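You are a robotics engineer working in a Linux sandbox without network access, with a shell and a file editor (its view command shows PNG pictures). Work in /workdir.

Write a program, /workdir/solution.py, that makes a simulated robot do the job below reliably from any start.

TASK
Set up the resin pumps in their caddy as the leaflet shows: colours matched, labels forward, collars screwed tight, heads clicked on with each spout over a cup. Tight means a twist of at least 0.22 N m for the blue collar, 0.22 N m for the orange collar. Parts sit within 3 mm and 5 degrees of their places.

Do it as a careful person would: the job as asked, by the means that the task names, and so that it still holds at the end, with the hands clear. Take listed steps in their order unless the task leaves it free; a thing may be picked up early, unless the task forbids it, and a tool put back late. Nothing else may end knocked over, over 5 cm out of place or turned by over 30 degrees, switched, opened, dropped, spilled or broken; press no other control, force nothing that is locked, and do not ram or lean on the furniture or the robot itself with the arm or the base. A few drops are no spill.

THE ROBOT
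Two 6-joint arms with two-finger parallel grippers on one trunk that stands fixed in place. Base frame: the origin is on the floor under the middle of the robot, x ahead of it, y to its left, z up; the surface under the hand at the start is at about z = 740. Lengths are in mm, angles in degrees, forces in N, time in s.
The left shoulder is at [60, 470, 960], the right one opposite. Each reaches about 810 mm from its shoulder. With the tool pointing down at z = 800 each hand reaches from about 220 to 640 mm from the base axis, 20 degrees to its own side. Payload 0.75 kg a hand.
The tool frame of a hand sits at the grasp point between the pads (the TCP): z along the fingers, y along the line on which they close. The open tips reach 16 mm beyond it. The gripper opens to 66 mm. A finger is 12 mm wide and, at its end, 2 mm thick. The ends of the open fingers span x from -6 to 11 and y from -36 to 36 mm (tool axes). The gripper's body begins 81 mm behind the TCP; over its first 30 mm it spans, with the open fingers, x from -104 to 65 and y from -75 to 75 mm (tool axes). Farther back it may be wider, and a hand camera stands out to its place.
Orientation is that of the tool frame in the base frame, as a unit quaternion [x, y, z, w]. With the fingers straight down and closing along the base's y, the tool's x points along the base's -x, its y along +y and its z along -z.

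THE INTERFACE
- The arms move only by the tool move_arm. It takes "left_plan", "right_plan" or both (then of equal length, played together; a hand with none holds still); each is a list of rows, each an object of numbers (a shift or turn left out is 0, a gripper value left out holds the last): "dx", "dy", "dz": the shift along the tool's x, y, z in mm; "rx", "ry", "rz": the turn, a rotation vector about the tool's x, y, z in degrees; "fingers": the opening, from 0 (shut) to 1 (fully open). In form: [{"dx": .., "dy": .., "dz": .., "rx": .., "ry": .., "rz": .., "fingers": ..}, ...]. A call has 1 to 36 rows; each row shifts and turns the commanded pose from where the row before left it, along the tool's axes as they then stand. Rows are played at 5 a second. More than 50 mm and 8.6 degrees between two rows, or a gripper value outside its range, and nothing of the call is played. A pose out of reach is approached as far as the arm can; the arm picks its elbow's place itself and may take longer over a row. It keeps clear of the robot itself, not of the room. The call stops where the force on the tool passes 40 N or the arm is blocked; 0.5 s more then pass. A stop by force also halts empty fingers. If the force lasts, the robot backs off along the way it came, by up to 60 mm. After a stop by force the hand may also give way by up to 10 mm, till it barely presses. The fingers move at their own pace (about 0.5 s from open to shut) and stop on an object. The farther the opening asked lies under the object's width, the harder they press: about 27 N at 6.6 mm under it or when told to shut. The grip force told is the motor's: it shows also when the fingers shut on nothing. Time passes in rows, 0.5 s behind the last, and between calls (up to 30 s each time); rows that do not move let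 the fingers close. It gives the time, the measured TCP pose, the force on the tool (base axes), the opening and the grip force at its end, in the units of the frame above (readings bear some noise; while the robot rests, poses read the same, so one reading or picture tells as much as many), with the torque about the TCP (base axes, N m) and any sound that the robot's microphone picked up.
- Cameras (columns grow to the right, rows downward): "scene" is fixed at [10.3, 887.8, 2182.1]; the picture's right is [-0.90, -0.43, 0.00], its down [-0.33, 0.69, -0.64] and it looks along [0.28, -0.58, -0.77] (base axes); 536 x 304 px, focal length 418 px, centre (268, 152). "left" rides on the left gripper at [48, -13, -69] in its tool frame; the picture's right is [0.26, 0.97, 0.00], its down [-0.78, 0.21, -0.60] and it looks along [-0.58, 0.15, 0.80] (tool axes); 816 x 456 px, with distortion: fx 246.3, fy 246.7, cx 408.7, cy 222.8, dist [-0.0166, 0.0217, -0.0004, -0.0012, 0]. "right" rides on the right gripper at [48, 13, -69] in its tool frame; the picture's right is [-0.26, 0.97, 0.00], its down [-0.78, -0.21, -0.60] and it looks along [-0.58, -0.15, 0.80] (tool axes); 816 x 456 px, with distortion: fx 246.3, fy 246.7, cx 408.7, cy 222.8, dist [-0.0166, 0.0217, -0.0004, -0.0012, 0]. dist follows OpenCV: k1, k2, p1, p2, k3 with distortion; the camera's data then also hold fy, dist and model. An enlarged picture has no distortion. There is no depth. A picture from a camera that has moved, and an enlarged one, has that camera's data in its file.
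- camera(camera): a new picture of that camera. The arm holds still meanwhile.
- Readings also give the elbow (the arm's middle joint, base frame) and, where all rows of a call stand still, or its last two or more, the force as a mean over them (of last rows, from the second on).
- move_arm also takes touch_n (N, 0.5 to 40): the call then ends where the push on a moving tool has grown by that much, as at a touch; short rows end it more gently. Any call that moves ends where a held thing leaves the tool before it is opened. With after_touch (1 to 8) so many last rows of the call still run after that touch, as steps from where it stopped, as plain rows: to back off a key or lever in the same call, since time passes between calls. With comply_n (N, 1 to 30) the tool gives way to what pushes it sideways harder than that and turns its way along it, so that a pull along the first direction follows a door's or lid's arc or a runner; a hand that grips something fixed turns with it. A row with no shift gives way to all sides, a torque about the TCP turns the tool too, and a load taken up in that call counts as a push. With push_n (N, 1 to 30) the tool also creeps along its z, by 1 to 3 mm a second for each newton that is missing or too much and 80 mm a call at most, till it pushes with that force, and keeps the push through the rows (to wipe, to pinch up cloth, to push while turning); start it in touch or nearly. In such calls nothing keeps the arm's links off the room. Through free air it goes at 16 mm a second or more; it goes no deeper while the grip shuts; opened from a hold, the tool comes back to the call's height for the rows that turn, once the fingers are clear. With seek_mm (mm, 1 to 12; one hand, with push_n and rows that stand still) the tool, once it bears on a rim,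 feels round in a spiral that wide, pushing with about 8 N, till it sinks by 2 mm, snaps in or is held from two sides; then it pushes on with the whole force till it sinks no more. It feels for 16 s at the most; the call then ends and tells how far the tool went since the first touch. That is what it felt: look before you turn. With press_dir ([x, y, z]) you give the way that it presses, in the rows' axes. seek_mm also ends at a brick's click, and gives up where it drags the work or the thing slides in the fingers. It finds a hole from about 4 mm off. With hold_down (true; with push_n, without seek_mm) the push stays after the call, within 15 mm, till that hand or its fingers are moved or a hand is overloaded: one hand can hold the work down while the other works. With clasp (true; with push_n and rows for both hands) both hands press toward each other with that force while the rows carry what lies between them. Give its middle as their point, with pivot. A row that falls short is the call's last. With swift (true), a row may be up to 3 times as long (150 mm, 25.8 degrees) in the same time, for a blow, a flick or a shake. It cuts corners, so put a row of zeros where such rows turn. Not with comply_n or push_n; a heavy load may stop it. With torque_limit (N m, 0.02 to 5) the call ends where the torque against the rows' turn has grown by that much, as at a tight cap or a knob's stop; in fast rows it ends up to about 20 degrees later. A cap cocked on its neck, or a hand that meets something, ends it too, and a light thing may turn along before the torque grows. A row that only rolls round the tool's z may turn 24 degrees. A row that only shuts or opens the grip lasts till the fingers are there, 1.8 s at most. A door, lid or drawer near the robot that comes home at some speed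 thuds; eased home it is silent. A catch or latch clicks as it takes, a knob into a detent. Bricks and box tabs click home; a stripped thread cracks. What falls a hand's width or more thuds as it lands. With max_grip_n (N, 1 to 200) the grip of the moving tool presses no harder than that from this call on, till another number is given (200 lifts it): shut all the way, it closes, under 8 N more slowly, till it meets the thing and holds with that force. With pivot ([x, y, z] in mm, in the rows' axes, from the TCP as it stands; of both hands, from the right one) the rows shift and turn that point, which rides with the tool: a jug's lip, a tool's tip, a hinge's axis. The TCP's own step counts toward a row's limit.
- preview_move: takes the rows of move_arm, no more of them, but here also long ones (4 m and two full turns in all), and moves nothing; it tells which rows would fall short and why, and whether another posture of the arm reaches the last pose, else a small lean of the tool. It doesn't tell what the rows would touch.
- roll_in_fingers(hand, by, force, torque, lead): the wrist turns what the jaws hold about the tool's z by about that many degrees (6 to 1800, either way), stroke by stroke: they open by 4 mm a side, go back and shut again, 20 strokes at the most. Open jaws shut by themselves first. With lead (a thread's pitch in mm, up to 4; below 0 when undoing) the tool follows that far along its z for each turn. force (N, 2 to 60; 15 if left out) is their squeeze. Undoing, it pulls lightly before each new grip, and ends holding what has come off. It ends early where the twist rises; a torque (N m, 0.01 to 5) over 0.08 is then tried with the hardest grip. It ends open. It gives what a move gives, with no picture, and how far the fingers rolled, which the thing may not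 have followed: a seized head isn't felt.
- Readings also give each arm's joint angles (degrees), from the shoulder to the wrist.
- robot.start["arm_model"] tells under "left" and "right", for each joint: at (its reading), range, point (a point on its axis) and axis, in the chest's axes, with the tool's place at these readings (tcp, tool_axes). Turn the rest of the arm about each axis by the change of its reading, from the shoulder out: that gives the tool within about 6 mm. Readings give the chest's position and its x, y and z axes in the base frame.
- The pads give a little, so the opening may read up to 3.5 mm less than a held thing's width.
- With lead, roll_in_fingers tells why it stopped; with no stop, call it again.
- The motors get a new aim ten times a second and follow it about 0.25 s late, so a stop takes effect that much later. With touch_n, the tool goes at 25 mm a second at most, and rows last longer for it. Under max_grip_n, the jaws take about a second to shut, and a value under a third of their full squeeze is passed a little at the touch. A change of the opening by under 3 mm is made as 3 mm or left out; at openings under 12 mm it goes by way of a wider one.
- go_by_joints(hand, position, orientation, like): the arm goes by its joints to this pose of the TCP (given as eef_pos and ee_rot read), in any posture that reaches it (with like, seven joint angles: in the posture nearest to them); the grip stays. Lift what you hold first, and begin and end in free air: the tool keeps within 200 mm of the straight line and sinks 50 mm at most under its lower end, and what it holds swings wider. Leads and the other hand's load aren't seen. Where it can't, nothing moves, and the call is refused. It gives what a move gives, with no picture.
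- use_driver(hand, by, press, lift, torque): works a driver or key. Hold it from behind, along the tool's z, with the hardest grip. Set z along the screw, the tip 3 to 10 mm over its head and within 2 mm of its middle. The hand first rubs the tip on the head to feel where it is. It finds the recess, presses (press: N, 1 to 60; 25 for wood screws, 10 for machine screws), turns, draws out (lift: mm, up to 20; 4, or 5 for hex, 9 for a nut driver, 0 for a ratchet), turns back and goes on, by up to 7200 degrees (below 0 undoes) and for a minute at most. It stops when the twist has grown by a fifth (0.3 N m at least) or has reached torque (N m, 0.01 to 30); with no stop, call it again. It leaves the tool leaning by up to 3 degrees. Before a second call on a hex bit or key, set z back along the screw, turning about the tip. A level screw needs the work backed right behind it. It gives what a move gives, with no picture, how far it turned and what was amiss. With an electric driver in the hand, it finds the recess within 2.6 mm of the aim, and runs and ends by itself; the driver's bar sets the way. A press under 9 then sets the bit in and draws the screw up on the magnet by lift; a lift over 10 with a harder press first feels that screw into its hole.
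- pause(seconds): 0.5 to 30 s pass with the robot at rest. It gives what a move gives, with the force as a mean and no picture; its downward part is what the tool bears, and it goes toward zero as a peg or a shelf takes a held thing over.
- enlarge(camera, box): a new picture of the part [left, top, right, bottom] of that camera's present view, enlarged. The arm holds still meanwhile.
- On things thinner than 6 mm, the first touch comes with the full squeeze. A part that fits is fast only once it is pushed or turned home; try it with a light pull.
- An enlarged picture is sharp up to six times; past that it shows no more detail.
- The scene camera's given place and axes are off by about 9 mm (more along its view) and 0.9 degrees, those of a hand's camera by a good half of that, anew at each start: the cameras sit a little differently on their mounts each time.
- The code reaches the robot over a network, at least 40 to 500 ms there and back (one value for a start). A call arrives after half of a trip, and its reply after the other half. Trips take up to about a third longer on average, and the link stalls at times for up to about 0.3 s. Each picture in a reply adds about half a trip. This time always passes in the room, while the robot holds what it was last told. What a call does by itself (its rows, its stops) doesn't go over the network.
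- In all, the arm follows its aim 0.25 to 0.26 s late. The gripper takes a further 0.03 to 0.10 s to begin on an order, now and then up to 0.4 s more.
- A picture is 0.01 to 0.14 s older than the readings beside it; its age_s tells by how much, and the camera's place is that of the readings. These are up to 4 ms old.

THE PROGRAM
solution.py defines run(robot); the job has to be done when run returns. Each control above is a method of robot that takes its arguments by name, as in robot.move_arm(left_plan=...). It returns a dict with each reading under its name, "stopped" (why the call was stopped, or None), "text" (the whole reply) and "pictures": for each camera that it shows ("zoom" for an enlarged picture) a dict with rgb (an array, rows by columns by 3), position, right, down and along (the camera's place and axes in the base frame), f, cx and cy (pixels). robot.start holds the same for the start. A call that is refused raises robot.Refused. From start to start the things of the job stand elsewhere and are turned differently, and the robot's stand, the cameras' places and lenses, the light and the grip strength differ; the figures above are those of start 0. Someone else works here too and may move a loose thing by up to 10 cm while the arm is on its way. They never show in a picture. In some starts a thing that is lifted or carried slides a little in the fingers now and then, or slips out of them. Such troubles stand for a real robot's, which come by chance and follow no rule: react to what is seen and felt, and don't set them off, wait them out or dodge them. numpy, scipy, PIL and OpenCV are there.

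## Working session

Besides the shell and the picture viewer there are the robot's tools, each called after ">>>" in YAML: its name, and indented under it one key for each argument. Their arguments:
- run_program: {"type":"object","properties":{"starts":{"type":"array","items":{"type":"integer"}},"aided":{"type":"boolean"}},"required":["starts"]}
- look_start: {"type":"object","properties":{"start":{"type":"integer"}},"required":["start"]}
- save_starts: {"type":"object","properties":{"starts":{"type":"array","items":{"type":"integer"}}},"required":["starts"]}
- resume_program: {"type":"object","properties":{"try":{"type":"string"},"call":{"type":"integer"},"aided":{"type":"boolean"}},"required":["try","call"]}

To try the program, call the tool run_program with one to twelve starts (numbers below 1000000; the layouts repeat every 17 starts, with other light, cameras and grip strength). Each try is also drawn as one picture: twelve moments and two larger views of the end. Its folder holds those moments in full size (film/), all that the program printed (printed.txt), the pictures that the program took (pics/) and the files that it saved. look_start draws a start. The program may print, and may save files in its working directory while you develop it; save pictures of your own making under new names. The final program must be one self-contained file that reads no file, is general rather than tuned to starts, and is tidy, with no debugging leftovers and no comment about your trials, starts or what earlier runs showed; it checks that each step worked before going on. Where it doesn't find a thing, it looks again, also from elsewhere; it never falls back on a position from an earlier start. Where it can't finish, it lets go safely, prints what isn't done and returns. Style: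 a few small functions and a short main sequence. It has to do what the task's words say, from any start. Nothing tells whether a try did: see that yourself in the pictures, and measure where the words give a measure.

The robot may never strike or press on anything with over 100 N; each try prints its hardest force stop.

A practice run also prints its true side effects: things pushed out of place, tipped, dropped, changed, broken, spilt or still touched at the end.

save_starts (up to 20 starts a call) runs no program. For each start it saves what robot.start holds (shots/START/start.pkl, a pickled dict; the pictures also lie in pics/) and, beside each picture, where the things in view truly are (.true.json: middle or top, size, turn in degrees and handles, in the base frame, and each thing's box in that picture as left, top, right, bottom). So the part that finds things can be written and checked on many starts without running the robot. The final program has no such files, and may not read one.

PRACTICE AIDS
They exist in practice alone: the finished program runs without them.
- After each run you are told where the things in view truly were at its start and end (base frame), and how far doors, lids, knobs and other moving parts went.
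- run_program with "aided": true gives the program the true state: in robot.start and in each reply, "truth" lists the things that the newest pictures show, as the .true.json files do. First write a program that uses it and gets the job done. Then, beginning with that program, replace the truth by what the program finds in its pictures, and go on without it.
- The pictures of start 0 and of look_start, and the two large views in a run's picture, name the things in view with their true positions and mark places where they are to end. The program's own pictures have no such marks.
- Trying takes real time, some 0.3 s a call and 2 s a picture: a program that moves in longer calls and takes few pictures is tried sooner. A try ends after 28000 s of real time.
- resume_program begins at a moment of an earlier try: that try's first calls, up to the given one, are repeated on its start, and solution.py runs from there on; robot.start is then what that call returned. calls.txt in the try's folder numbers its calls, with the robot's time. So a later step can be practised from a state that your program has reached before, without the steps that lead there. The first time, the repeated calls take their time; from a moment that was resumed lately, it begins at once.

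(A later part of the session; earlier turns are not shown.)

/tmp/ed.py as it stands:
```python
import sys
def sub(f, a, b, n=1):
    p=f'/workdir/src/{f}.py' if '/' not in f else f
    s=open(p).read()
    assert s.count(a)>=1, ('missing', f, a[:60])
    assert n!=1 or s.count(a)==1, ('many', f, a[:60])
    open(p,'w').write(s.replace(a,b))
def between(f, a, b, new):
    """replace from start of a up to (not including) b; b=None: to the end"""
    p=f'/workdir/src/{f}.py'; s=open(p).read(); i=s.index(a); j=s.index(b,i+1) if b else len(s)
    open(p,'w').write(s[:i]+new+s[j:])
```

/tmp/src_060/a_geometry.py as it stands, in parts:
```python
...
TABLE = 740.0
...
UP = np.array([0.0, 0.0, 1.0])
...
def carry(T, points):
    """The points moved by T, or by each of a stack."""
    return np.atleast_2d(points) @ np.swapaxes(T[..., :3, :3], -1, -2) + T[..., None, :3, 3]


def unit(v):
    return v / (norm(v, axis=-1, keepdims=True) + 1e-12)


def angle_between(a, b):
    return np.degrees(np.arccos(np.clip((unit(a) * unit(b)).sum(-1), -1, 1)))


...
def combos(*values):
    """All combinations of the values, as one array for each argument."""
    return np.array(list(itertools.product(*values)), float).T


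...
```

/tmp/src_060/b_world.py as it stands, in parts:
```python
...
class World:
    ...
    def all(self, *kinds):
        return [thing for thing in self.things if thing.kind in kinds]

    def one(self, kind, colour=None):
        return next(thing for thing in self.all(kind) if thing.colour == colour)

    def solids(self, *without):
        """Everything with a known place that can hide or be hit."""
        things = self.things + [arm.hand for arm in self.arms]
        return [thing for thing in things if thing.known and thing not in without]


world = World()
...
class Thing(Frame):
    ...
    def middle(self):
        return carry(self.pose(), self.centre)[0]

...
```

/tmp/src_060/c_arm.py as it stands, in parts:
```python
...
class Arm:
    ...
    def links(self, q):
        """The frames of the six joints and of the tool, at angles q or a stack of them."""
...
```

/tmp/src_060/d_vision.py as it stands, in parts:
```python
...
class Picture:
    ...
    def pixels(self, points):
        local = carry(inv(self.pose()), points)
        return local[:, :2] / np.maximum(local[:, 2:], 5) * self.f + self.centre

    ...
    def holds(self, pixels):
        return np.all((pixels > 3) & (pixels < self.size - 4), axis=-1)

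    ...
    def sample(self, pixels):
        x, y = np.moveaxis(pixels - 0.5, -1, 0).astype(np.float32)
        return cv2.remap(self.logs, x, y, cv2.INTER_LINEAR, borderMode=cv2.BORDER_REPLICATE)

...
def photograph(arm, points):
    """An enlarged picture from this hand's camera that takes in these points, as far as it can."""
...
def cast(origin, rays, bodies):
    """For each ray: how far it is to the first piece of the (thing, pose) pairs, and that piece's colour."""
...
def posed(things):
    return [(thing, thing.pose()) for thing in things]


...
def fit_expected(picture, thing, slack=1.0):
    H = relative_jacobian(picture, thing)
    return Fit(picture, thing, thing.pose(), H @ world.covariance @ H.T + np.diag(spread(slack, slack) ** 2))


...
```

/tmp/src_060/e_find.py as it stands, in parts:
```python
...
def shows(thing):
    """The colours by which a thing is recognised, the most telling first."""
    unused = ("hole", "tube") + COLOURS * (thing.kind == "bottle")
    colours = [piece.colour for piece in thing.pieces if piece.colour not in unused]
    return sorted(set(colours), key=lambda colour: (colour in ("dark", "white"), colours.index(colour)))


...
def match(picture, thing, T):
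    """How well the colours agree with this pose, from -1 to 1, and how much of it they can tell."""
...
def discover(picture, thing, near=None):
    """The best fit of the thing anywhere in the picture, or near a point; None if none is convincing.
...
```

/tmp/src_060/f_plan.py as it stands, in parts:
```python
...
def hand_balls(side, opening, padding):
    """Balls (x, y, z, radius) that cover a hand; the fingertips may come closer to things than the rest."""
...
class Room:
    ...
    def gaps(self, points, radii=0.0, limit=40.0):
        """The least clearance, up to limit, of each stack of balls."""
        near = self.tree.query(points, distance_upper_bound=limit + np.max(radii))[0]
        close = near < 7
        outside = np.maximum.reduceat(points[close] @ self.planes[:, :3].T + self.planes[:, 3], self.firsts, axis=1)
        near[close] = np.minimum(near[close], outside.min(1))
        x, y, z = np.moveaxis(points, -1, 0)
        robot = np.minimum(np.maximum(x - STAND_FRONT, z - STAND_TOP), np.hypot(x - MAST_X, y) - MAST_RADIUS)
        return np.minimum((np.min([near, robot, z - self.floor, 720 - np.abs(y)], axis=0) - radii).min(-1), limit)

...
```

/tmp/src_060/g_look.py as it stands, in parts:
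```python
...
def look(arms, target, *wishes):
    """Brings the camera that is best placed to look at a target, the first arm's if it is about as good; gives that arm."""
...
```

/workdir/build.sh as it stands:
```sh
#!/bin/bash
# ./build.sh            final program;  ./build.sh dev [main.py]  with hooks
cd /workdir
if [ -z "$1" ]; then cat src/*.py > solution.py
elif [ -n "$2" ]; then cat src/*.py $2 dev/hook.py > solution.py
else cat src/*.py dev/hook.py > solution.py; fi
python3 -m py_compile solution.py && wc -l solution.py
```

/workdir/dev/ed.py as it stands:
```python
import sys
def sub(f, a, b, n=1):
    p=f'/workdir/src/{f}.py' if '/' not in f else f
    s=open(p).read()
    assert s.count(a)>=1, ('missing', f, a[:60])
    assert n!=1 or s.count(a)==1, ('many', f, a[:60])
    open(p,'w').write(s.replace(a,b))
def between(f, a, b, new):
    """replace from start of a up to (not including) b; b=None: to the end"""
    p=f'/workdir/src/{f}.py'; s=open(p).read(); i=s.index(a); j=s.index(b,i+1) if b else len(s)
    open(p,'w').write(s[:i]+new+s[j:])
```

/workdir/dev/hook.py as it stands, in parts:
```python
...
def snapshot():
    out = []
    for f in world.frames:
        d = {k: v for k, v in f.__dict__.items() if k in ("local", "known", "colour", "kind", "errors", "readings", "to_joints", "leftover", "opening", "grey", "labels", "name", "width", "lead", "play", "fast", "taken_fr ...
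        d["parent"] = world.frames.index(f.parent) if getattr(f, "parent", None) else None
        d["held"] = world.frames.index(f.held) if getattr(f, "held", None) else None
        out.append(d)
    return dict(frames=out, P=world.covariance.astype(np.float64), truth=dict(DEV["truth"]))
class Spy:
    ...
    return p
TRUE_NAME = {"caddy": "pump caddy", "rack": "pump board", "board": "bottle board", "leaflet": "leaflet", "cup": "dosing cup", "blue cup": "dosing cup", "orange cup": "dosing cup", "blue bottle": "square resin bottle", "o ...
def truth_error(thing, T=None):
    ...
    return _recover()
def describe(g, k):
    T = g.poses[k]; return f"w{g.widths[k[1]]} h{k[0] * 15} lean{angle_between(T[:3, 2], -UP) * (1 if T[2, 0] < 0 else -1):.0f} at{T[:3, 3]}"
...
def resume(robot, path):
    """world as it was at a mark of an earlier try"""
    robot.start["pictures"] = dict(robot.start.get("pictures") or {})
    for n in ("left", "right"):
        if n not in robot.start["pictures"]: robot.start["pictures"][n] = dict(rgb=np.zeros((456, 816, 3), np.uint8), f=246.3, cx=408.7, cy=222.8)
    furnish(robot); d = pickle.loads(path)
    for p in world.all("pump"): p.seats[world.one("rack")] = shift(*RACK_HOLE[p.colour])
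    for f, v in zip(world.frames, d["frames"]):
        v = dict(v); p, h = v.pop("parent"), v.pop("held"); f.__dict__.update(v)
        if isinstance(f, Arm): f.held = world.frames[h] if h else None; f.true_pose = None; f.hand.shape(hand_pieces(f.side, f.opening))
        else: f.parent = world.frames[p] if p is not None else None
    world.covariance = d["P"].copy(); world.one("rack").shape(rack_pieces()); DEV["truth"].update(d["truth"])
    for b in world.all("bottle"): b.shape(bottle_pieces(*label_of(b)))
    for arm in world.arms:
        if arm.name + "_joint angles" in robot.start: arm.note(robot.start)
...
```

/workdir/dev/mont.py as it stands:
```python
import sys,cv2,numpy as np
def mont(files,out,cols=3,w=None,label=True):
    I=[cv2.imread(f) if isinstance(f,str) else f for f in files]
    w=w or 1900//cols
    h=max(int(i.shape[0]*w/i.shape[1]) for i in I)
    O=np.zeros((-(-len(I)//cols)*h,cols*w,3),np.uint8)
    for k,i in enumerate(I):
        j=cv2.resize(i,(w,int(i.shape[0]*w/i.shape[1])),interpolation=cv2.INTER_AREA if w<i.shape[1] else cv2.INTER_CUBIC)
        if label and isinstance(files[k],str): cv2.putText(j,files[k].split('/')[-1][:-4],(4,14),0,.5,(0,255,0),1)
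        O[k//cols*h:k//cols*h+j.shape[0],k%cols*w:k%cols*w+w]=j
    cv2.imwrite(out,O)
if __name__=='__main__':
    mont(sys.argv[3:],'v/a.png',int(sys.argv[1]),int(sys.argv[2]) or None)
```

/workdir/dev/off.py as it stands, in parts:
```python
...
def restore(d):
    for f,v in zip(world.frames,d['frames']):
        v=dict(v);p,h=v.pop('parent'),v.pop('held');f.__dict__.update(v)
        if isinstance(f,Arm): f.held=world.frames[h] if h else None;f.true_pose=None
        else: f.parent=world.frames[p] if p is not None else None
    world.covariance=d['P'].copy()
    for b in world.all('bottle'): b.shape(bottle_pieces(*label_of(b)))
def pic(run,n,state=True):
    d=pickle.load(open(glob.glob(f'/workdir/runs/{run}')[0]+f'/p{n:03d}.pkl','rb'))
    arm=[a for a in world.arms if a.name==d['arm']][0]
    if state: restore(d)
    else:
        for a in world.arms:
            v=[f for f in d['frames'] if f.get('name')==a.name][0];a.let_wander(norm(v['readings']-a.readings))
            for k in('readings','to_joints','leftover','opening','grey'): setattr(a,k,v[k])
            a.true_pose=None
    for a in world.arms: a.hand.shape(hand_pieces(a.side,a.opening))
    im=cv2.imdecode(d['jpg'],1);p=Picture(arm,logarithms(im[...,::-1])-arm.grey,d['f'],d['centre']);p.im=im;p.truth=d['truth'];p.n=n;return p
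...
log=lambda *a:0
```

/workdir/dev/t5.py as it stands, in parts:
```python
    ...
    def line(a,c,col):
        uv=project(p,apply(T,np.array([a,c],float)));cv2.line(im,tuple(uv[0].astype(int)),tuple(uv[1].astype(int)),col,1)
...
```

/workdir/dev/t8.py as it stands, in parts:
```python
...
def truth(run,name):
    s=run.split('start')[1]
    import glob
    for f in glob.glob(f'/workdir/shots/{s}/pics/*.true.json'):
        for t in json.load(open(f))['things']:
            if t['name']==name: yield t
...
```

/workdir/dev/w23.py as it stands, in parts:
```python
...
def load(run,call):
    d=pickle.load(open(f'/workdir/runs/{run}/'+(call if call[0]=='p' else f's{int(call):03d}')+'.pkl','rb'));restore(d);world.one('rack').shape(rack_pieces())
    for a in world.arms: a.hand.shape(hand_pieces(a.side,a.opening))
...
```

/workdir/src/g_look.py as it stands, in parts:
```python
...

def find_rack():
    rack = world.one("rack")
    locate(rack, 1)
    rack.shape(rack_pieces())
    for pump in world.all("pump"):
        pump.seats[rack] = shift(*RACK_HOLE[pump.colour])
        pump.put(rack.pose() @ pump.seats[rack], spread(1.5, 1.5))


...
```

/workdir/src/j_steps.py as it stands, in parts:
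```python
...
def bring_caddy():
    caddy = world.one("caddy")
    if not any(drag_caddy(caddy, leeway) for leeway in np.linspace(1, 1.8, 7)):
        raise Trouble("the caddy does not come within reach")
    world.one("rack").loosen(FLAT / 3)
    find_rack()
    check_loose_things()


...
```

View /workdir/v/a.png

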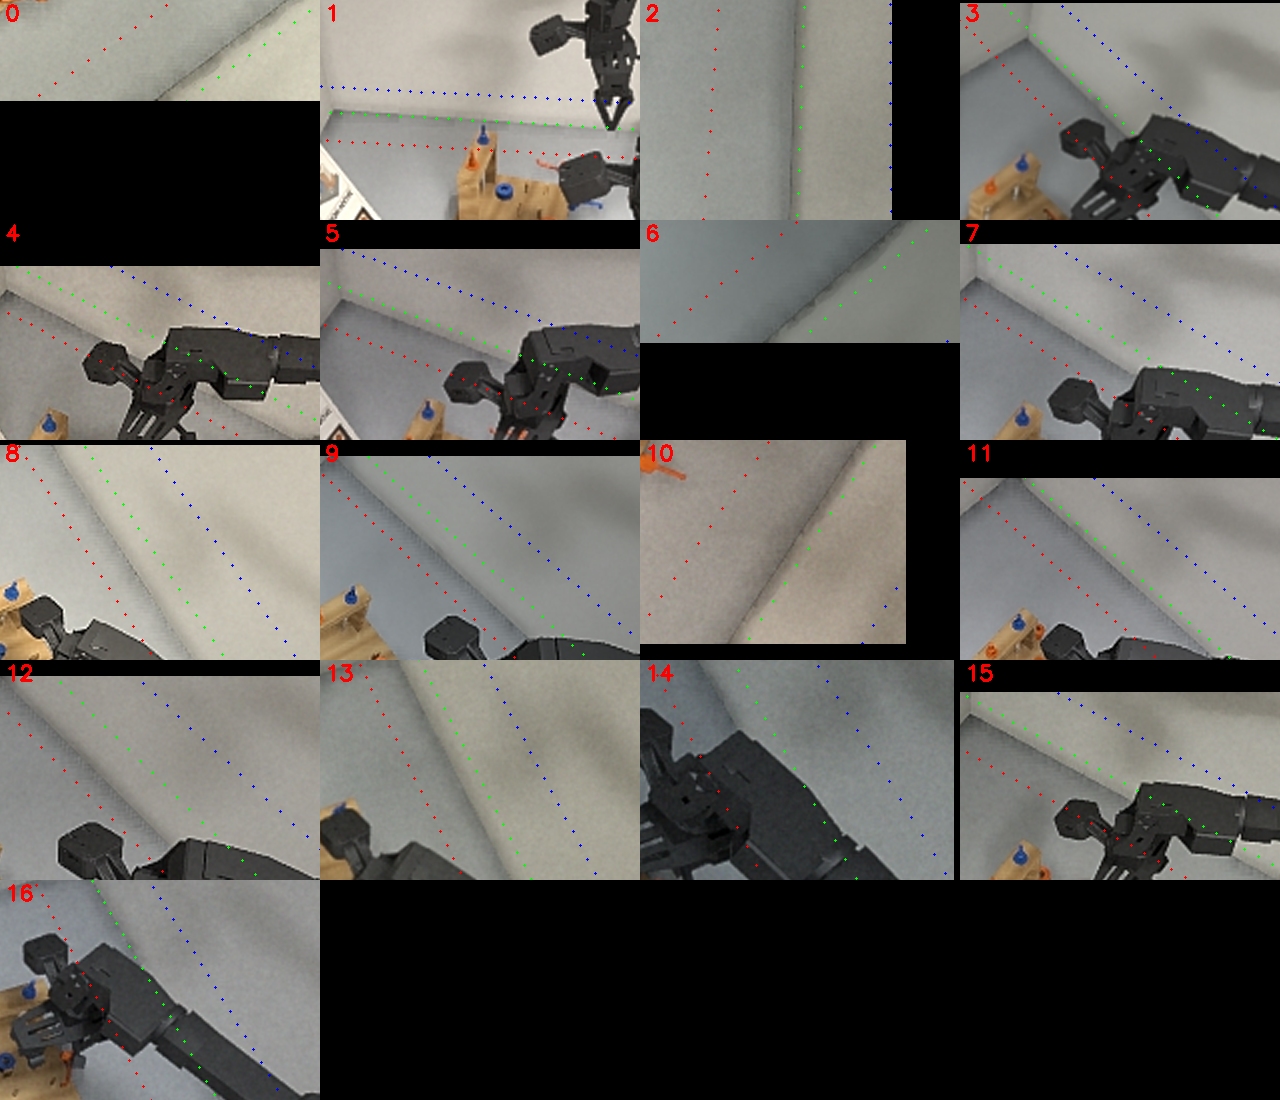

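```bash
cd /workdir/dev && cat > x7.py <<'P'
from off import *
import collections
arm=world.arms[1]
res=collections.defaultdict(list)
for run in sorted(glob.glob('/workdir/runs/0[4-6]*')):
    if not os.path.exists(run+'/calls.pkl'): continue
    calls,start=pickle.load(open(run+'/calls.pkl','rb'))
    if not calls or len(calls)<500: continue
    worst=[]
    for k,(n,a,r) in enumerate(calls):
        if 'right_plan' not in a: continue
        q=np.delete(r['right_joint angles'],2)*np.array([1,1,1,1,1,1])
        L=arm.links(q); b=hand_balls(-1,round(r['right_gripper_width']),0)
        y=min(carry(L[-1],b[:,:3])[:,1].min(), min(L[2][1,3],L[3][1,3])-40)
        worst.append((round(y),k+1,bool(r['stopped'])))
    worst.sort(); s=int(run.split('start')[1]); res[s%17].append((run.split('/')[-1][:3],s,worst[0]))
for l in sorted(res): print(l,sorted(res[l],key=lambda x:x[2])[:4])
P
python3 x7.py; sed -n 150,242p ../src/a_geometry.py
```

```text
0 [('061', 8500, (-673, 577, False)), ('043', 85, (-667, 67, False)), ('043', 68, (-635, 67, False)), ('049', 3400, (-634, 67, False))]
1 [('046', 1718, (-678, 624, False)), ('061', 8501, (-664, 564, False)), ('049', 3401, (-648, 126, False)), ('043', 86, (-647, 281, False))]
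2 [('043', 87, (-680, 45, False)), ('046', 1702, (-656, 344, False)), ('061', 8502, (-652, 53, False)), ('057', 6802, (-646, 334, False))]
3 [('049', 3403, (-668, 776, False)), ('046', 1703, (-622, 389, False)), ('043', 88, (-615, 343, False)), ('057', 6803, (-614, 397, False))]
4 [('057', 6804, (-647, 135, False)), ('061', 8504, (-646, 101, True)), ('049', 3404, (-572, 45, False)), ('045', 89, (-559, 215, False))]
5 [('057', 6805, (-686, 618, False)), ('046', 1722, (-675, 449, False)), ('061', 8505, (-674, 442, False)), ('046', 1705, (-673, 441, False))]
6 [('049', 3406, (-664, 594, False)), ('051', 5106, (-632, 605, False)), ('057', 6806, (-626, 37, False)), ('061', 8506, (-618, 570, False))]
7 [('045', 92, (-671, 19, False)), ('057', 6807, (-638, 546, False)), ('049', 3407, (-637, 522, False))]
8 [('046', 1708, (-679, 674, False)), ('043', 42, (-675, 661, False)), ('049', 3408, (-673, 647, False)), ('045', 93, (-670, 683, False))]
9 [('057', 6809, (-651, 336, False)), ('046', 1709, (-645, 330, False)), ('045', 94, (-560, 696, False))]
10 [('049', 3410, (-677, 575, False)), ('043', 78, (-665, 581, False)), ('045', 95, (-665, 585, False)), ('057', 6810, (-663, 565, False))]
11 [('045', 62, (-672, 49, False)), ('057', 6811, (-664, 416, False)), ('045', 96, (-648, 435, False)), ('049', 3411, (-644, 53, False))]
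12 [('043', 80, (-575, 52, False)), ('045', 97, (-575, 577, False)), ('061', 6812, (-566, 63, False)), ('046', 1712, (-564, 626, False))]
13 [('045', 98, (-652, 601, False)), ('049', 3413, (-650, 654, False)), ('061', 6813, (-637, 49, False)), ('043', 81, (-629, 51, False))]
14 [('043', 82, (-669, 39, False)), ('061', 6814, (-635, 691, False)), ('045', 99, (-631, 627, False)), ('046', 1714, (-624, 623, False))]
15 [('049', 3415, (-687, 51, False)), ('046', 1732, (-678, 640, False)), ('061', 6815, (-653, 468, False)), ('046', 1715, (-646, 623, False))]
16 [('049', 3416, (-668, 547, False)), ('061', 6816, (-610, 254, False)), ('043', 84, (-609, 224, False))]


def rod(start, end, radius, colour, round_end=False):
    way = np.subtract(end, start)
    dome = [(0.87 * radius, norm(way) + 0.5 * radius), (0.5 * radius, norm(way) + 0.87 * radius)]
    profile = [(radius, 0), (radius, norm(way))] + (dome if round_end else [])
    return lathe(profile, colour, shift(*start) @ aligning(UP, way), 20)


POCKET = {"blue": (-55, 28), "orange": (55, 28)}
RING = {"blue": (-55, -34), "orange": (55, -34)}
RACK_HOLE = {"blue": (40, 75, 132), "orange": (-40, 75, 132)}
FINGER = [(16, (-2.3, 7.7), (-0.06, 1.58)), (-22, (-16, 15.3), (3.75, 18.4)),
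          (-45, (-26, 28), (5, 28)), (-73, (-20, 20), (5, 30))]
FINGERTIPS = np.array([2.7, 0, 16])
CADDY_FLOOR, POCKET_RIM, BOTTLE_HEIGHT, STEM_TOP = 16, 40, 128, 35.8
BOTTLE_WEIGHT = (0, 0, 55)
LABEL = np.array([(-23.0, -28, 30), (23, -28, 30), (23, -28, 98), (-23, -28, 98)])


def caddy_pieces():
    pieces = [box((-110, 110), (-75, 75), (0, CADDY_FLOOR), "dark", 2)]
    span, height = np.array([-33.5, 33.5]), (CADDY_FLOOR, POCKET_RIM)
    for colour in COLOURS:
        x, y = POCKET[colour]
        for wall in (np.array([-33.5, -28.75]), np.array([28.75, 33.5])):
            pieces += [box(x + wall, y + span, height, colour), box(x + span, y + wall, height, colour)]
        at = shift(*RING[colour])
        pieces += [lathe([(21, CADDY_FLOOR), (21, 24)], "white", at), hole(16.4, 24, at)]
    return pieces


def board_pieces():
    return [box((-100, 100), (-110, 110), (0, 8), "wood")]


def rack_pieces(*hanging):
    """The pump rack, with the tops of the pumps of these colours."""
    pieces = board_pieces() + [box((-75, 75), (55, 95), (114, 132), "wood")]
    pieces += [Piece(piece.corners + RACK_HOLE[colour], colour) for colour in hanging for piece in pump_pieces(colour)[:3]]
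    pieces += [box(xs, (55, 95), (8, 114), "wood") for xs in ((-75, -65), (65, 75))]
    for x in (-15, 60):
        pieces += [lathe([(4, 8), (4, 30)], "wood", shift(x, -54), 12),
                   box((x - 8, x + 8), (-17, -11), (8, 32), "wood")]
    return pieces


def leaflet_pieces():
    return [Piece([(x, y + back, z) for x in (-210, 210) for y, z in ((-96.5, 0), (45, 263))
                   for back in (0, 3)], "paper")]


def bottle_pieces(colour=None, face=0):
    """A bottle, with a label of this colour on one of its four faces if that is known."""
    label = carry(turn("z", 90 * face), np.vstack([LABEL, LABEL - (0, 0.2, 0)]))
    return [box((-28, 28), (-28, 28), (0, 108.5), "cream", 4.4),
            lathe([(13.7, 108.5), (13.7, 125.5), (13.2, BOTTLE_HEIGHT)], "cream"),
            hole(10.4, BOTTLE_HEIGHT)] + ([Piece(label, colour)] if colour else [])


def pump_pieces(colour):
    return [lathe([(13, 0), (13, 1.6)], colour), lathe([(7, 1.6), (7, 15)], colour),
            lathe([(4, 15), (4, 35.3), (3.5, STEM_TOP)], colour),
            lathe([(3, -41), (9, -32), (9, 0)], "tube"), lathe([(1.2, -120), (3, -117.5), (3, -41)], "tube", sides=16)]


def collar_pieces(colour):
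    return [lathe([(17.85, 0), (17.85, 16.4), (17, 17.5)], colour), hole(7.6, 17.5), hole(14.5, 0)]


def head_pieces(colour):
    return [lathe([(8.5, 0), (8.5, 12.5)], colour), hole(5.1, 0),
            lathe([(8.5, 12.5), (13, 15.4), (13, 21.5), (11.8, 25)], colour),
            rod((8, 0, 20.2), (58.2, 0, 18), 3.5, colour, round_end=True),
            rod((58.2, 0, 18), (62.4, 0, 7.8), 3.5, colour)]


def cup_pieces():
    return [lathe([(13.8, 0), (19, 42.3)], "yellow")]


def hand_pieces(side, opening):
    """Fingers, rail, motor, wrist, camera and housing of the hand on this side of the robot."""
    housing = [(x, y, z) for y in (-23, 23) for x, z in ((-100, -102), (-114, -126), (-74, -153), (-56, -122))]
    pieces = [box((-22, 26), (-75, 75), (-99, -73), "robot"), box((-60, 24), (-25, 25), (-142, -99), "robot"),
              lathe([(36, -230), (36, -142)], "robot", sides=8), Piece(housing, "robot"),
              box((40, 65), (-13 * side - 12, -13 * side + 12), (-92, -70), "robot")]
    for sign in (-1, 1):
        sections = [[(x, sign * (y + opening / 2), z) for x in xs for y in ys] for z, xs, ys in FINGER]
        pieces += [Piece(sections[0] + sections[1], "finger"), Piece(sum(sections[1:], []), "robot")]
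    return pieces
```

```bash
cd /workdir/dev && cat > x8.py <<'P'
from off import *
ims=[]
for l in range(17):
    runs=[r for r in sorted(glob.glob('/workdir/runs/0[4-6]*')) if int(r.split('start')[1])%17==l and os.path.exists(r+'/p100.pkl')]
    best=(0,)
    X,Y=np.meshgrid(np.arange(300,700,2.),np.arange(-780,-540,1.))
    P=np.c_[X.ravel(),Y.ravel(),np.full(X.size,740.)]
    for run in runs[-3:]:
        for n in range(12,70):
            d=pickle.load(open(run+f'/p{n:03d}.pkl','rb'))
            if d['arm']!='right' or d['f']>420: continue
            p=pic(run.split('/')[-1],n); u=p.pixels(P[::37]); c=p.holds(u).mean()
            if c>best[0]: best=(c,run,n)
    p=pic(best[1].split('/')[-1],best[2]); u=p.pixels(P).reshape(*X.shape,2).astype(np.float32)
    im=cv2.remap(p.im,u[...,0],u[...,1],cv2.INTER_LINEAR)
    for y in (-600,-650,-700): cv2.line(im,(0,y+780),(14,y+780),(0,0,255),1)
    cv2.putText(im,str(l),(20,20),0,.7,(0,0,255),2); ims.append(im)
    print(l,p.truth['pump board'][0]['centre'],p.truth['pump caddy'][0]['centre'])
ims+=[0*ims[0]]
cv2.imwrite('/workdir/v/a.png',np.vstack([np.hstack(ims[k:k+6]) for k in range(0,18,6)]))
P
python3 x8.py
```

```text
0 [543.0, -368.0, 806.0] [482.0, -96.0, 760.0]
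1 [471.0, -373.0, 806.0] [535.0, -86.0, 760.0]
2 [570.0, -343.0, 806.0] [625.0, -94.0, 760.0]
3 [521.0, -346.0, 806.0] [537.0, -101.0, 760.0]
4 [542.0, -296.0, 806.0] [315.0, -68.0, 760.0]
5 [494.0, -359.0, 806.0] [392.0, -113.0, 760.0]
6 [522.0, -349.0, 806.0] [394.0, -111.0, 760.0]
7 [516.0, -359.0, 806.0] [518.0, -95.0, 760.0]
8 [513.0, -359.0, 806.0] [518.0, -95.0, 760.0]
9 [562.0, -296.0, 806.0] [584.0, -39.0, 760.0]
10 [512.0, -368.0, 806.0] [547.0, -99.0, 760.0]
11 [516.0, -344.0, 806.0] [570.0, -106.0, 760.0]
12 [541.0, -275.0, 806.0] [535.0, -36.0, 760.0]
13 [519.0, -350.0, 806.0] [541.0, -92.0, 760.0]
14 [525.0, -359.0, 806.0] [564.0, -98.0, 760.0]
15 [528.0, -343.0, 806.0] [517.0, -94.0, 760.0]
16 [550.0, -353.0, 806.0] [503.0, -78.0, 760.0]
```

View /workdir/v/a.png

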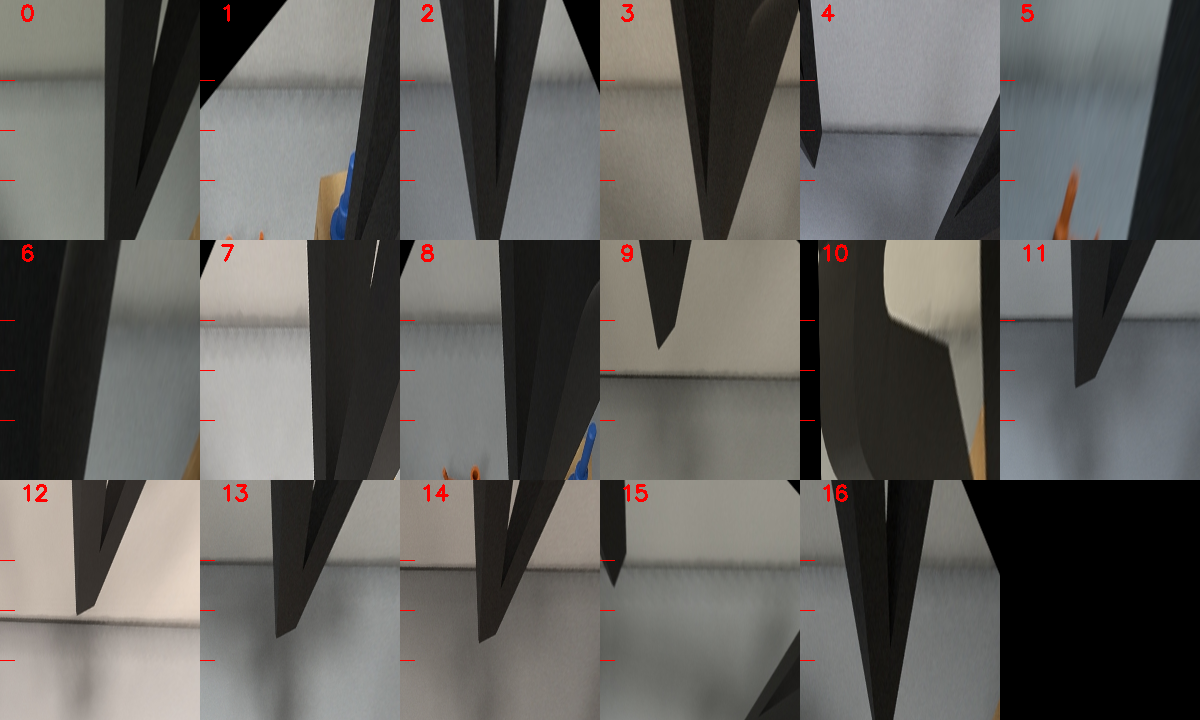

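```bash
cd /workdir && cat src/b_world.py | sed -n 1,118p; sed -n 1,40p src/a_geometry.py
```

```text
# ---------------------------------------------------------------- what is known of the world

class World:
    """The robot, the things, and the covariance of all that is estimated."""

    def begin(self, robot):
        self.robot, self.frames, self.things, self.arms = robot, [], [], []
        self.covariance = np.zeros((0, 0))

    def enrol(self, frame, spread):
        """Adds the frame's unknowns to the filter and gives their place in it."""
        count = len(self.covariance)
        self.frames.append(frame)
        self.covariance = np.pad(self.covariance, (0, len(spread)))
        block = slice(count, count + len(spread))
        self.covariance[block, block] = np.diag(np.square(spread))
        return block

    def fuse(self, residual, noise):
        """An iterated Kalman update; residual() gives the misfit and its Jacobian."""
        P, done = self.covariance, np.zeros(len(self.covariance))
        for _ in range(3):
            misfit, H = residual()
            gain = np.linalg.solve(H @ P @ H.T + noise, H @ P).T
            step = gain @ (H @ done - misfit) - done
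            for frame in self.frames:
                frame.nudge(step[frame.block])
            done += step
        P = P - gain @ H @ P
        self.covariance = (P + P.T) / 2

    def all(self, *kinds):
        return [thing for thing in self.things if thing.kind in kinds]

    def one(self, kind, colour=None):
        return next(thing for thing in self.all(kind) if thing.colour == colour)

    def solids(self, *without):
        """Everything with a known place that can hide or be hit."""
        things = self.things + [arm.hand for arm in self.arms]
        return [thing for thing in things if thing.known and thing not in without]


world = World()


class Frame:
    """A pose that is estimated relative to a parent, or to the robot's base."""

    def __init__(self, parent, local, spread):
        self.parent, self.local = parent, local
        self.block = world.enrol(self, spread)

    def pose(self):
        return self.parent.pose() @ self.local if self.parent else self.local

    def jacobian(self):
        """How the pose moves, in base axes, with each unknown of the filter."""
        J = self.parent.jacobian() if self.parent else np.zeros((6, len(world.covariance)))
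        J[:, self.block] = adjoint(self.pose())
        return J

    def nudge(self, step):
        self.local = self.local @ twist(step)


def spread(mm, degrees):
    return np.repeat([mm, degrees], 3).astype(float)


class Thing(Frame):
    """A body made of convex pieces."""

    def __init__(self, kind, pieces, colour=None):
        super().__init__(None, np.eye(4), np.zeros(6))
        self.kind, self.colour, self.known = kind, colour, False
        self.fast = False  # screwed tight or clicked on
        self.taken_from = None  # its pose before it was last picked up
        self.put_back = False  # it has been put back down for sliding in the fingers
        self.seats = {}  # for each thing that it might have dropped into: its pose on that
        self.labels = np.zeros((4, 3))  # of a bottle: how often each face showed blue, orange or blank
        self.shape(pieces)

    def shape(self, pieces):
        self.pieces, self.corners = pieces, np.vstack([piece.corners for piece in pieces])
        self.centre, self.radius = ball_around(self.corners)
        self.cloud = np.vstack([piece.skin(3 + self.radius / 50) for piece in pieces])

    def __str__(self):
        return f"{self.colour} {self.kind}" if self.colour else self.kind

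    def middle(self):
        return carry(self.pose(), self.centre)[0]

    def marks(self, count, margin=0.0):
        """Some points on the thing, in the base frame, or this much farther out."""
        points = self.cloud[::len(self.cloud) // count + 1]
        return carry(self.pose(), points + margin * unit(points - self.centre))

    def pivot(self):
        """The frame about which the thing would slide and tip: the hand that holds it, or its own middle."""
        return inv(self.local) if self.parent in world.arms else shift(*self.centre)

    def covariance(self, doubt):
        A = adjoint(self.pivot())
        return A @ np.diag(np.square(doubt)) @ A.T

    def loosen(self, doubt):
        """The thing may have moved by so much along and about the axes of its pivot."""
        world.covariance[self.block, self.block] += self.covariance(doubt)

    def put(self, T, doubt, parent=None):
        """Takes the thing to be at T and to go with parent, whatever was believed before."""
        self.parent, self.local, self.known = parent, inv(parent.pose()) @ T if parent else T, True
        world.covariance[self.block, :] = world.covariance[:, self.block] = 0
        self.loosen(doubt)


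"""Sets up two resin pumps in their caddy: bottles, pumps, collars, heads and cups.

The hand cameras fit solid models to their pictures. One Kalman filter holds the
poses of all things together with the errors of both arms. Grips and paths are
chosen by reach and clearance, and every step is looked at before the next begins.
Lengths are in mm, angles in degrees, forces in N.
"""
import contextlib
import functools
import itertools
import re

import cv2
import numpy as np
from numpy.linalg import inv, norm
from scipy.spatial import ConvexHull, cKDTree
from scipy.spatial.transform import Rotation

TABLE = 740.0
STAND_FRONT, STAND_TOP, MAST_X, MAST_RADIUS = 180.0, 835.0, -180.0, 110.0
WORK_AREA = ((180, -640), (760, 520))
COLOURS = ("blue", "orange")
UP = np.array([0.0, 0.0, 1.0])


class Trouble(Exception):
    """A step did not go as it should."""


# ---------------------------------------------------------------- rigid motions

def shift(x=0.0, y=0.0, z=0.0):
    """A translation; arrays give a stack of them."""
    offset = np.stack(np.broadcast_arrays(x, y, z), -1)
    T = np.zeros(offset.shape[:-1] + (4, 4)) + np.eye(4)
    T[..., :3, 3] = offset
    return T


def turn(axis, angle):
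```

```bash
cd /workdir && python3 - <<'P'
import sys; sys.path.insert(0,'dev')
from ed import sub
sub('b_world','''        self.covariance = np.zeros((0, 0))
''','''        self.covariance = np.zeros((0, 0))
        self.wall = NEAREST_WALL  # how far to the right the side wall stands
''')
sub('a_geometry','''WORK_AREA = ''','''NEAREST_WALL = 620.0
WORK_AREA = ''')
sub('f_plan','''        return np.minimum((np.min([near, robot, z - self.floor, 720 - np.abs(y)], axis=0) - radii).min(-1), limit)''',
'''        return np.minimum((np.min([near, robot, z - self.floor, world.wall + y, 720 - y], axis=0) - radii).min(-1), limit)''')
s=open('src/e_find.py').read().rstrip('\n')
s+='''


def place_wall(picture):
    """Stands the side wall on the nearest dark line that runs along the table there; tells whether one shows."""
    x, y = np.meshgrid(np.arange(330, 571, 8), np.arange(-590, -790, -1))
    points, eye = np.c_[x.ravel(), y.ravel(), np.full(x.size, TABLE)], picture.eye()
    pixels, hit = picture.pixels(points), cast(eye, unit(points - eye), posed(world.solids()))[1] != ""
    light = picture.sample(pixels.reshape(*x.shape, 2)).mean(2)
    light[(hit | ~picture.holds(pixels)).reshape(x.shape)] = np.nan
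    lines = np.flatnonzero((np.minimum(light[:-24], light[24:]) - light[12:-12] > 0.05).mean(1) > 0.4)
    if len(lines):
        world.wall = -y[12 + lines[0], 0]
    return len(lines) > 0


'''
open('src/e_find.py','w').write(s)
sub('g_look','''def find_rack():''','''def find_wall():
    for x in (450, 380, 520):
        spot = np.array([x, -670, TABLE])
        arm = look(world.arms[1:], spot, 300, 30)
        if place_wall(photograph(arm, spot + combos((-150, 150), (-120, 90), (0,)).T)):
            return


def find_rack():''')
sub('g_look','''    find_rack()
    find_leaflet''','''    find_rack()
    find_wall()
    find_leaflet''')
P
tail -c 300 src/d_vision.py | cat -A | tail -4; head -c 100 src/f_plan.py | cat -A | head -3
cd dev; cat > x9.py <<'P'
from off import *
from multiprocessing import Pool
X,Y=np.meshgrid(np.arange(330,571,30.),np.arange(-760,-600,20.)); P=np.c_[X.ravel(),Y.ravel(),np.full(X.size,740.)]
def job(run):
    out=[]
    for n in range(14,110):
        try: d=pickle.load(open(run+f'/p{n:03d}.pkl','rb'))
        except FileNotFoundError: break
        if d['arm']!='right' or d['f']>460: continue
        p=pic(run.split('/')[-1],n)
        if p.holds(p.pixels(P)).mean()>0.9:
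            world.wall=0; place_wall(p); out.append((int(world.wall),int(angle_between(np.array([450,-680,740])-p.eye(),-UP))))
    return out
runs=sorted(glob.glob('/workdir/runs/0[4-6]*'),key=lambda r:int(r.split('start')[1])%17)
with Pool(2) as Q: R=Q.map(job,runs)
for l in range(17): print(l,sorted(sum((o for r,o in zip(runs,R) if int(r.split('start')[1])%17==l),[]),key=lambda o:o[1]))
P
python3 x9.py
```

```text
    world.fuse(fit.residual, fit.noise)$
    return True$
$
$
# ---------------------------------------------------------------- reach and clearance$
$
PADDING = 8$
0 [(698, 35), (0, 53), (698, 53), (0, 53), (0, 53), (696, 53), (0, 53), (0, 53), (695, 53), (0, 55), (0, 55), (0, 69), (0, 69), (0, 69), (0, 69), (0, 70), (0, 74)]
1 [(690, 35), (691, 35), (692, 35), (690, 44), (689, 45), (691, 45), (0, 53), (0, 53), (0, 53), (0, 53), (690, 53), (689, 53)]
2 [(697, 45), (0, 45), (0, 54), (0, 54), (0, 74)]
3 [(690, 38), (692, 38), (687, 38), (690, 49), (692, 49), (692, 49), (687, 49), (689, 49), (693, 52), (694, 52), (688, 52), (691, 52), (0, 53)]
4 [(641, 32), (642, 35), (641, 40), (641, 42), (641, 43), (640, 43), (643, 58)]
5 [(690, 31), (693, 35), (691, 35), (693, 35), (690, 35), (692, 35), (689, 35), (691, 35), (692, 54), (695, 54), (688, 54), (0, 74)]
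6 [(697, 35), (0, 35), (696, 35), (695, 35), (0, 35), (0, 37), (691, 38), (695, 41), (698, 54), (698, 54), (0, 72), (0, 74)]
7 [(694, 54), (702, 69), (702, 70)]
8 [(695, 33), (0, 46), (694, 51), (690, 54), (696, 54), (696, 54)]
9 [(635, 38), (639, 48), (0, 53), (0, 71), (0, 74)]
10 [(698, 72), (0, 74), (0, 74)]
11 [(694, 35), (696, 35), (693, 37), (694, 38), (696, 41), (694, 46), (694, 48), (699, 69), (0, 71)]
12 [(630, 35), (631, 38), (632, 52), (635, 53), (632, 53), (627, 53), (630, 53), (635, 54)]
13 [(693, 35), (693, 42), (691, 45), (694, 48), (695, 50), (694, 53), (689, 53), (0, 53), (0, 53), (0, 56), (0, 69), (0, 69), (705, 70), (0, 70), (0, 73)]
14 [(686, 35), (689, 46), (685, 53), (704, 71), (703, 71), (708, 71), (709, 72)]
15 [(689, 35), (687, 38), (688, 41), (685, 48), (688, 48), (686, 48), (0, 52), (691, 52), (689, 52), (691, 53), (688, 53), (683, 63)]
16 [(688, 38), (0, 53), (693, 53), (0, 54)]
```

```bash
cd /workdir && cat > dev/x10.py <<'P'
from off import *
run='061_start8504'
for n in range(10,135):
    d=pickle.load(open(f'/workdir/runs/{run}/p{n:03d}.pkl','rb'))
    if d['arm']!='left': continue
    p=pic(run,n); o=[]
    for b in world.all('bottle'):
        if b.known and p.holds(p.pixels(b.middle()[None]))[0]:
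            f=fit_expected(p,b,0.5); o.append(f'{b.middle()[:2]} q{f.quality:.2f} s{f.seen:.2f} m{match(p,b,f.T)[0]:.2f}')
    if not all(b.known for b in world.all('bottle')):
        b=[b for b in world.all('bottle') if not b.known][0]; f=discover(p,b); o.append('disc '+(f'{carry(f.T,b.centre)[0]} q{f.quality:.2f} s{f.seen:.2f}' if f else '-'))
    if o: print(n,round(p.f),*o)
P
cd dev; python3 x10.py > /tmp/before.txt; cd ..; python3 - <<'P'
import sys; sys.path.insert(0,'dev')
from ed import sub
sub('d_vision','''    def towards(self''','''    def glares(self, pixels):
        """Where the picture is overexposed, so that it tells nothing of pale things."""
        return (self.sample(pixels) + self.arm.grey).min(-1) > np.log(260)

    def towards(self''')
sub('d_vision','''        self.quality, self.contrast = np.mean(trust * close), np.mean(strength * close)
''','''        across = picture.pixels(carry(self.T, points))[:, None] + normals[:, None] * [[-4], [0], [4]]
        told = ~(picture.glares(across).all(1) & np.isin(colours[0], ("cream", "tube")))
        self.quality, self.contrast = np.sum(trust * close * told) / max(told.sum(), 20), np.mean(strength * close)
        self.seen *= told.mean()
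''')
sub('e_find','''        hidden = blind | coloured & (wanted in ("cream", "wood"))
''','''        hidden = blind | (coloured | picture.glares(pixels)) & (wanted in ("cream", "wood"))
''')
P
cd dev; python3 x10.py > /tmp/after.txt; paste -d'|' /tmp/before.txt /tmp/after.txt | cut -c1-230
```

```text
10 515 disc -|10 515 disc -
11 511 disc -|11 511 disc -
21 392 disc -|21 392 disc -
23 349 disc -|23 349 disc -
24 395 disc -|24 395 disc -
27 395 disc -|27 395 disc -
28 408 disc [575.2   3.4 774.8] q0.71 s0.76|28 408 disc [575.2   3.4 774.8] q0.71 s0.76
30 356 [594.9 132.3] q0.49 s0.37 m0.04 disc -|30 356 [594.9 132.3] q0.60 s0.30 m0.18 disc -
32 348 [594.8 132.2] q0.34 s0.77 m0.12 disc -|32 348 [594.8 132.2] q0.41 s0.65 m0.29 disc -
35 335 [595.  132.2] q0.70 s0.29 m0.11 disc -|35 335 [595.  132.2] q0.70 s0.29 m-0.02 disc -
36 344 [595.  132.1] q0.56 s1.00 m-0.15 disc -|36 344 [595.  132.1] q0.64 s0.88 m0.35 disc -
38 366 disc -|38 366 disc -
40 374 disc -|40 374 disc -
44 449 [595.2 132.1] q0.12 s1.00 m0.02 disc -|44 449 [595.2 132.1] q0.23 s0.52 m0.06 disc -
46 433 [595.  132.4] q0.12 s0.89 m0.11 disc -|46 433 [595.  132.4] q0.19 s0.54 m0.18 disc -
48 356 [595.3 132.3] q0.01 s0.25 m-0.01 disc -|48 356 [595.3 132.3] q0.01 s0.19 m-0.04 disc -
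51 335 [595.2 132.4] q0.14 s0.62 m0.05 disc -|51 335 [595.2 132.4] q0.27 s0.32 m0.05 disc -
52 437 [595.3 132.4] q0.14 s1.00 m0.28 disc [535.6 220.2 809.2] q0.84 s1.00|52 437 [595.3 132.4] q0.20 s0.73 m0.42 disc [535.5 220.2 809.4] q0.84 s1.00
53 350 [595.6 132.1] q0.24 s1.00 m-0.08 [535.9 221.4] q0.87 s1.00 m0.25|53 350 [595.6 132.1] q0.49 s0.49 m0.19 [535.9 221.4] q0.87 s1.00 m0.60
54 351 [595.6 132.1] q0.43 s0.42 m0.04 [535.9 221.4] q0.82 s0.99 m-0.42|54 351 [595.6 132.1] q0.57 s0.32 m0.24 [535.9 221.4] q0.83 s0.98 m0.03
55 397 [595.6 132.1] q0.25 s0.49 m-0.26 [535.9 221.4] q0.74 s1.00 m-0.51|55 397 [595.6 132.1] q0.40 s0.30 m-0.04 [535.9 221.4] q0.74 s1.00 m-0.14
56 342 [595.6 132.1] q0.59 s1.00 m-0.14 [535.9 221.4] q0.85 s0.60 m0.42|56 342 [595.6 132.1] q0.66 s0.89 m0.39 [535.9 221.4] q0.85 s0.60 m0.59
57 348 [595.6 132.2] q0.55 s0.37 m-0.13 [535.8 221.5] q0.87 s0.98 m-0.40|57 348 [595.6 132.2] q0.73 s0.28 m0.01 [535.8 221.5] q0.87 s0.98 m-0.13
62 628 [595.5 132.3] q0.08 s1.00 m-0.09|62 628 [595.5 132.3] q0.13 s0.60 m-0.03
63 251 [595.5 132.3] q0.18 s1.00 m-0.09 [535.7 221.6] q0.87 s0.91 m0.18|63 251 [595.5 132.3] q0.29 s0.62 m0.01 [535.7 221.6] q0.87 s0.91 m0.36
64 641 [595.5 132.3] q0.29 s1.00 m0.30|64 641 [595.5 132.3] q0.45 s0.65 m0.59
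65 279 [595.5 132.3] q0.29 s1.00 m0.30 [535.7 221.6] q0.70 s0.78 m0.28|65 279 [595.5 132.3] q0.46 s0.63 m0.57 [535.7 221.6] q0.84 s0.65 m0.41
66 652 [595.5 132.3] q0.37 s1.00 m0.23|66 652 [595.5 132.3] q0.43 s0.86 m0.33
67 285 [595.5 132.3] q0.46 s1.00 m0.23 [535.7 221.6] q0.56 s0.74 m0.27|67 285 [595.5 132.3] q0.47 s0.99 m0.35 [535.7 221.6] q0.72 s0.58 m0.48
68 676 [594.  127.1] q0.63 s1.00 m0.21|68 676 [594.  127.1] q0.66 s0.95 m0.35
70 672 [536.2 221.4] q0.97 s1.00 m0.52|70 672 [536.2 221.4] q0.97 s1.00 m0.67
81 677 [594.2 126.9] q0.44 s1.00 m-0.15|81 677 [594.2 126.9] q0.76 s0.57 m0.09
82 263 [594.2 126.9] q0.36 s1.00 m-0.08 [535.6 221.1] q0.88 s1.00 m0.35|82 263 [594.2 126.9] q0.62 s0.57 m0.25 [535.6 221.1] q0.88 s1.00 m0.48
83 656 [594.2 126.9] q0.53 s1.00 m0.31|83 656 [594.2 126.9] q0.64 s0.84 m0.33
85 672 [535.5 221.1] q0.99 s1.00 m0.42|85 672 [535.5 221.1] q0.99 s1.00 m0.65
87 688 [535.4 221.1] q0.93 s1.00 m0.18|87 688 [535.4 221.1] q0.93 s1.00 m0.50
88 513 [535.4 221.1] q0.70 s0.65 m0.46|88 513 [535.4 221.1] q0.82 s0.55 m0.61
89 470 [535.2 221.2] q0.66 s0.62 m0.61|89 470 [535.2 221.2] q0.75 s0.54 m0.69
90 395 [532.5 227.7] q0.64 s0.54 m0.62|90 395 [532.5 227.7] q0.73 s0.48 m0.62
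91 398 [271.1 -82.5] q0.84 s0.54 m0.69|91 398 [271.1 -82.5] q0.84 s0.54 m0.73
92 399 [270.9 -81.9] q0.78 s0.54 m0.64|92 399 [270.9 -81.9] q0.83 s0.50 m0.74
94 398 [267.2 -86.7] q0.82 s0.54 m0.68|94 398 [267.2 -86.7] q0.82 s0.54 m0.74
96 399 [264.5 -86.4] q0.82 s0.54 m0.65|96 399 [264.5 -86.4] q0.82 s0.54 m0.73
99 692 [592.3 124.1] q0.43 s1.00 m-0.31|99 692 [592.3 124.1] q0.84 s0.51 m-0.25
100 263 [592.3 124.1] q0.48 s1.00 m-0.14|100 263 [592.3 124.1] q0.86 s0.56 m0.20
101 668 [592.3 124.1] q0.67 s1.00 m0.46|101 668 [592.3 124.1] q0.78 s0.87 m0.62
102 528 [592.1 123.9] q0.53 s0.71 m0.22|102 528 [592.1 123.9] q0.69 s0.54 m0.48
103 245 [592.1 123.9] q0.44 s0.68 m0.06 [265.9 -85.6] q0.86 s0.48 m0.64|103 245 [592.1 123.9] q0.56 s0.53 m0.15 [265.9 -85.6] q0.86 s0.48 m0.63
106 684 [592.1 123.8] q0.52 s1.00 m-0.16|106 684 [592.1 123.8] q0.90 s0.58 m0.14
107 257 [592.1 123.8] q0.52 s1.00 m-0.08|107 257 [592.1 123.8] q0.89 s0.58 m0.39
108 634 [592.1 123.8] q0.47 s1.00 m0.30|108 634 [592.1 123.8] q0.66 s0.71 m0.61
109 286 [592.1 123.8] q0.49 s1.00 m0.41|109 286 [592.1 123.8] q0.66 s0.75 m0.69
110 645 [592.1 123.8] q0.60 s1.00 m0.29|110 645 [592.1 123.8] q0.76 s0.78 m0.45
111 530 [592.1 123.9] q0.44 s0.70 m0.14|111 530 [592.1 123.9] q0.57 s0.53 m0.33
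112 245 [592.1 123.9] q0.54 s0.68 m0.22 [265.8 -85.5] q0.91 s0.50 m0.64|112 245 [592.1 123.9] q0.69 s0.54 m0.49 [265.8 -85.5] q0.91 s0.50 m0.64
115 665 [592.1 123.9] q0.48 s1.00 m-0.26|115 665 [592.1 123.9] q0.86 s0.56 m-0.12
116 253 [592.1 123.9] q0.50 s1.00 m-0.13|116 253 [592.1 123.9] q0.90 s0.56 m0.19
117 641 [592.1 123.9] q0.48 s1.00 m0.39|117 641 [592.1 123.9] q0.66 s0.73 m0.69
118 280 [592.1 123.9] q0.50 s1.00 m0.41|118 280 [592.1 123.9] q0.67 s0.75 m0.70
119 641 [592.1 123.9] q0.67 s1.00 m0.44|119 641 [592.1 123.9] q0.78 s0.87 m0.58
120 530 [592.1 123.8] q0.60 s0.71 m0.36|120 530 [592.1 123.8] q0.76 s0.56 m0.75
121 495 [592.5 123.7] q0.41 s0.64 m-0.08|121 495 [592.5 123.7] q0.53 s0.50 m-0.04
122 245 [592.5 123.7] q0.45 s0.62 m0.09 [265.9 -85.7] q0.87 s0.20 m0.59|122 245 [592.5 123.7] q0.58 s0.47 m0.30 [265.9 -85.7] q0.87 s0.20 m0.59
125 662 [592.5 123.7] q0.51 s1.00 m-0.10|125 662 [592.5 123.7] q0.90 s0.57 m0.24
126 255 [592.5 123.7] q0.45 s1.00 m-0.25|126 255 [592.5 123.7] q0.86 s0.52 m-0.03
127 630 [592.5 123.7] q0.46 s1.00 m0.38|127 630 [592.5 123.7] q0.64 s0.73 m0.66
128 276 [592.5 123.7] q0.55 s1.00 m0.45|128 276 [592.5 123.7] q0.65 s0.84 m0.74
129 652 [592.5 123.7] q0.67 s1.00 m0.45|129 652 [592.5 123.7] q0.77 s0.86 m0.60
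130 363 [592.5 123.7] q0.60 s0.95 m0.66|130 363 [592.5 123.7] q0.70 s0.82 m0.83
131 319 [592.7 123.8] q0.63 s0.88 m0.77|131 319 [592.7 123.8] q0.68 s0.82 m0.84
132 245 [589.3 125. ] q0.65 s0.87 m0.81|132 245 [589.3 125. ] q0.66 s0.87 m0.79
133 245 [332.7  70.1] q0.61 s0.85 m0.55|133 245 [332.7  70.1] q0.62 s0.84 m0.52
134 245 [330.5  71.4] q0.59 s0.85 m0.57|134 245 [330.5  71.4] q0.60 s0.84 m0.54
```

```bash
cd /workdir && python3 - <<'P'
s=open('dev/hook.py').read()
s=s.replace('def describe(g, k):','''_wall = place_wall
def place_wall(picture):
    r = _wall(picture); log("WALL", r, world.wall); return r
def describe(g, k):''')
s=s.replace('return dict(frames=out, P=','return dict(wall=world.wall, frames=out, P=').replace('    world.covariance = d["P"].copy(); world.one("rack")','    world.wall = d.get("wall", 690); world.covariance = d["P"].copy(); world.one("rack")')
open('dev/hook.py','w').write(s)
s=open('dev/off.py').read()
s=s.replace("    world.covariance=d['P'].copy()\n","    world.covariance=d['P'].copy();world.wall=d.get('wall',690)\n")
open('dev/off.py','w').write(s)
s=open('dev/brief').read()
s=s.replace("        if s.startswith('real')","        if s.startswith('WALL'): out.append(s[5:].replace('True ','w'))\n        if s.startswith('real')")
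open('dev/brief','w').write(s)
P
./build.sh dev
```

```text
2636 solution.py
```

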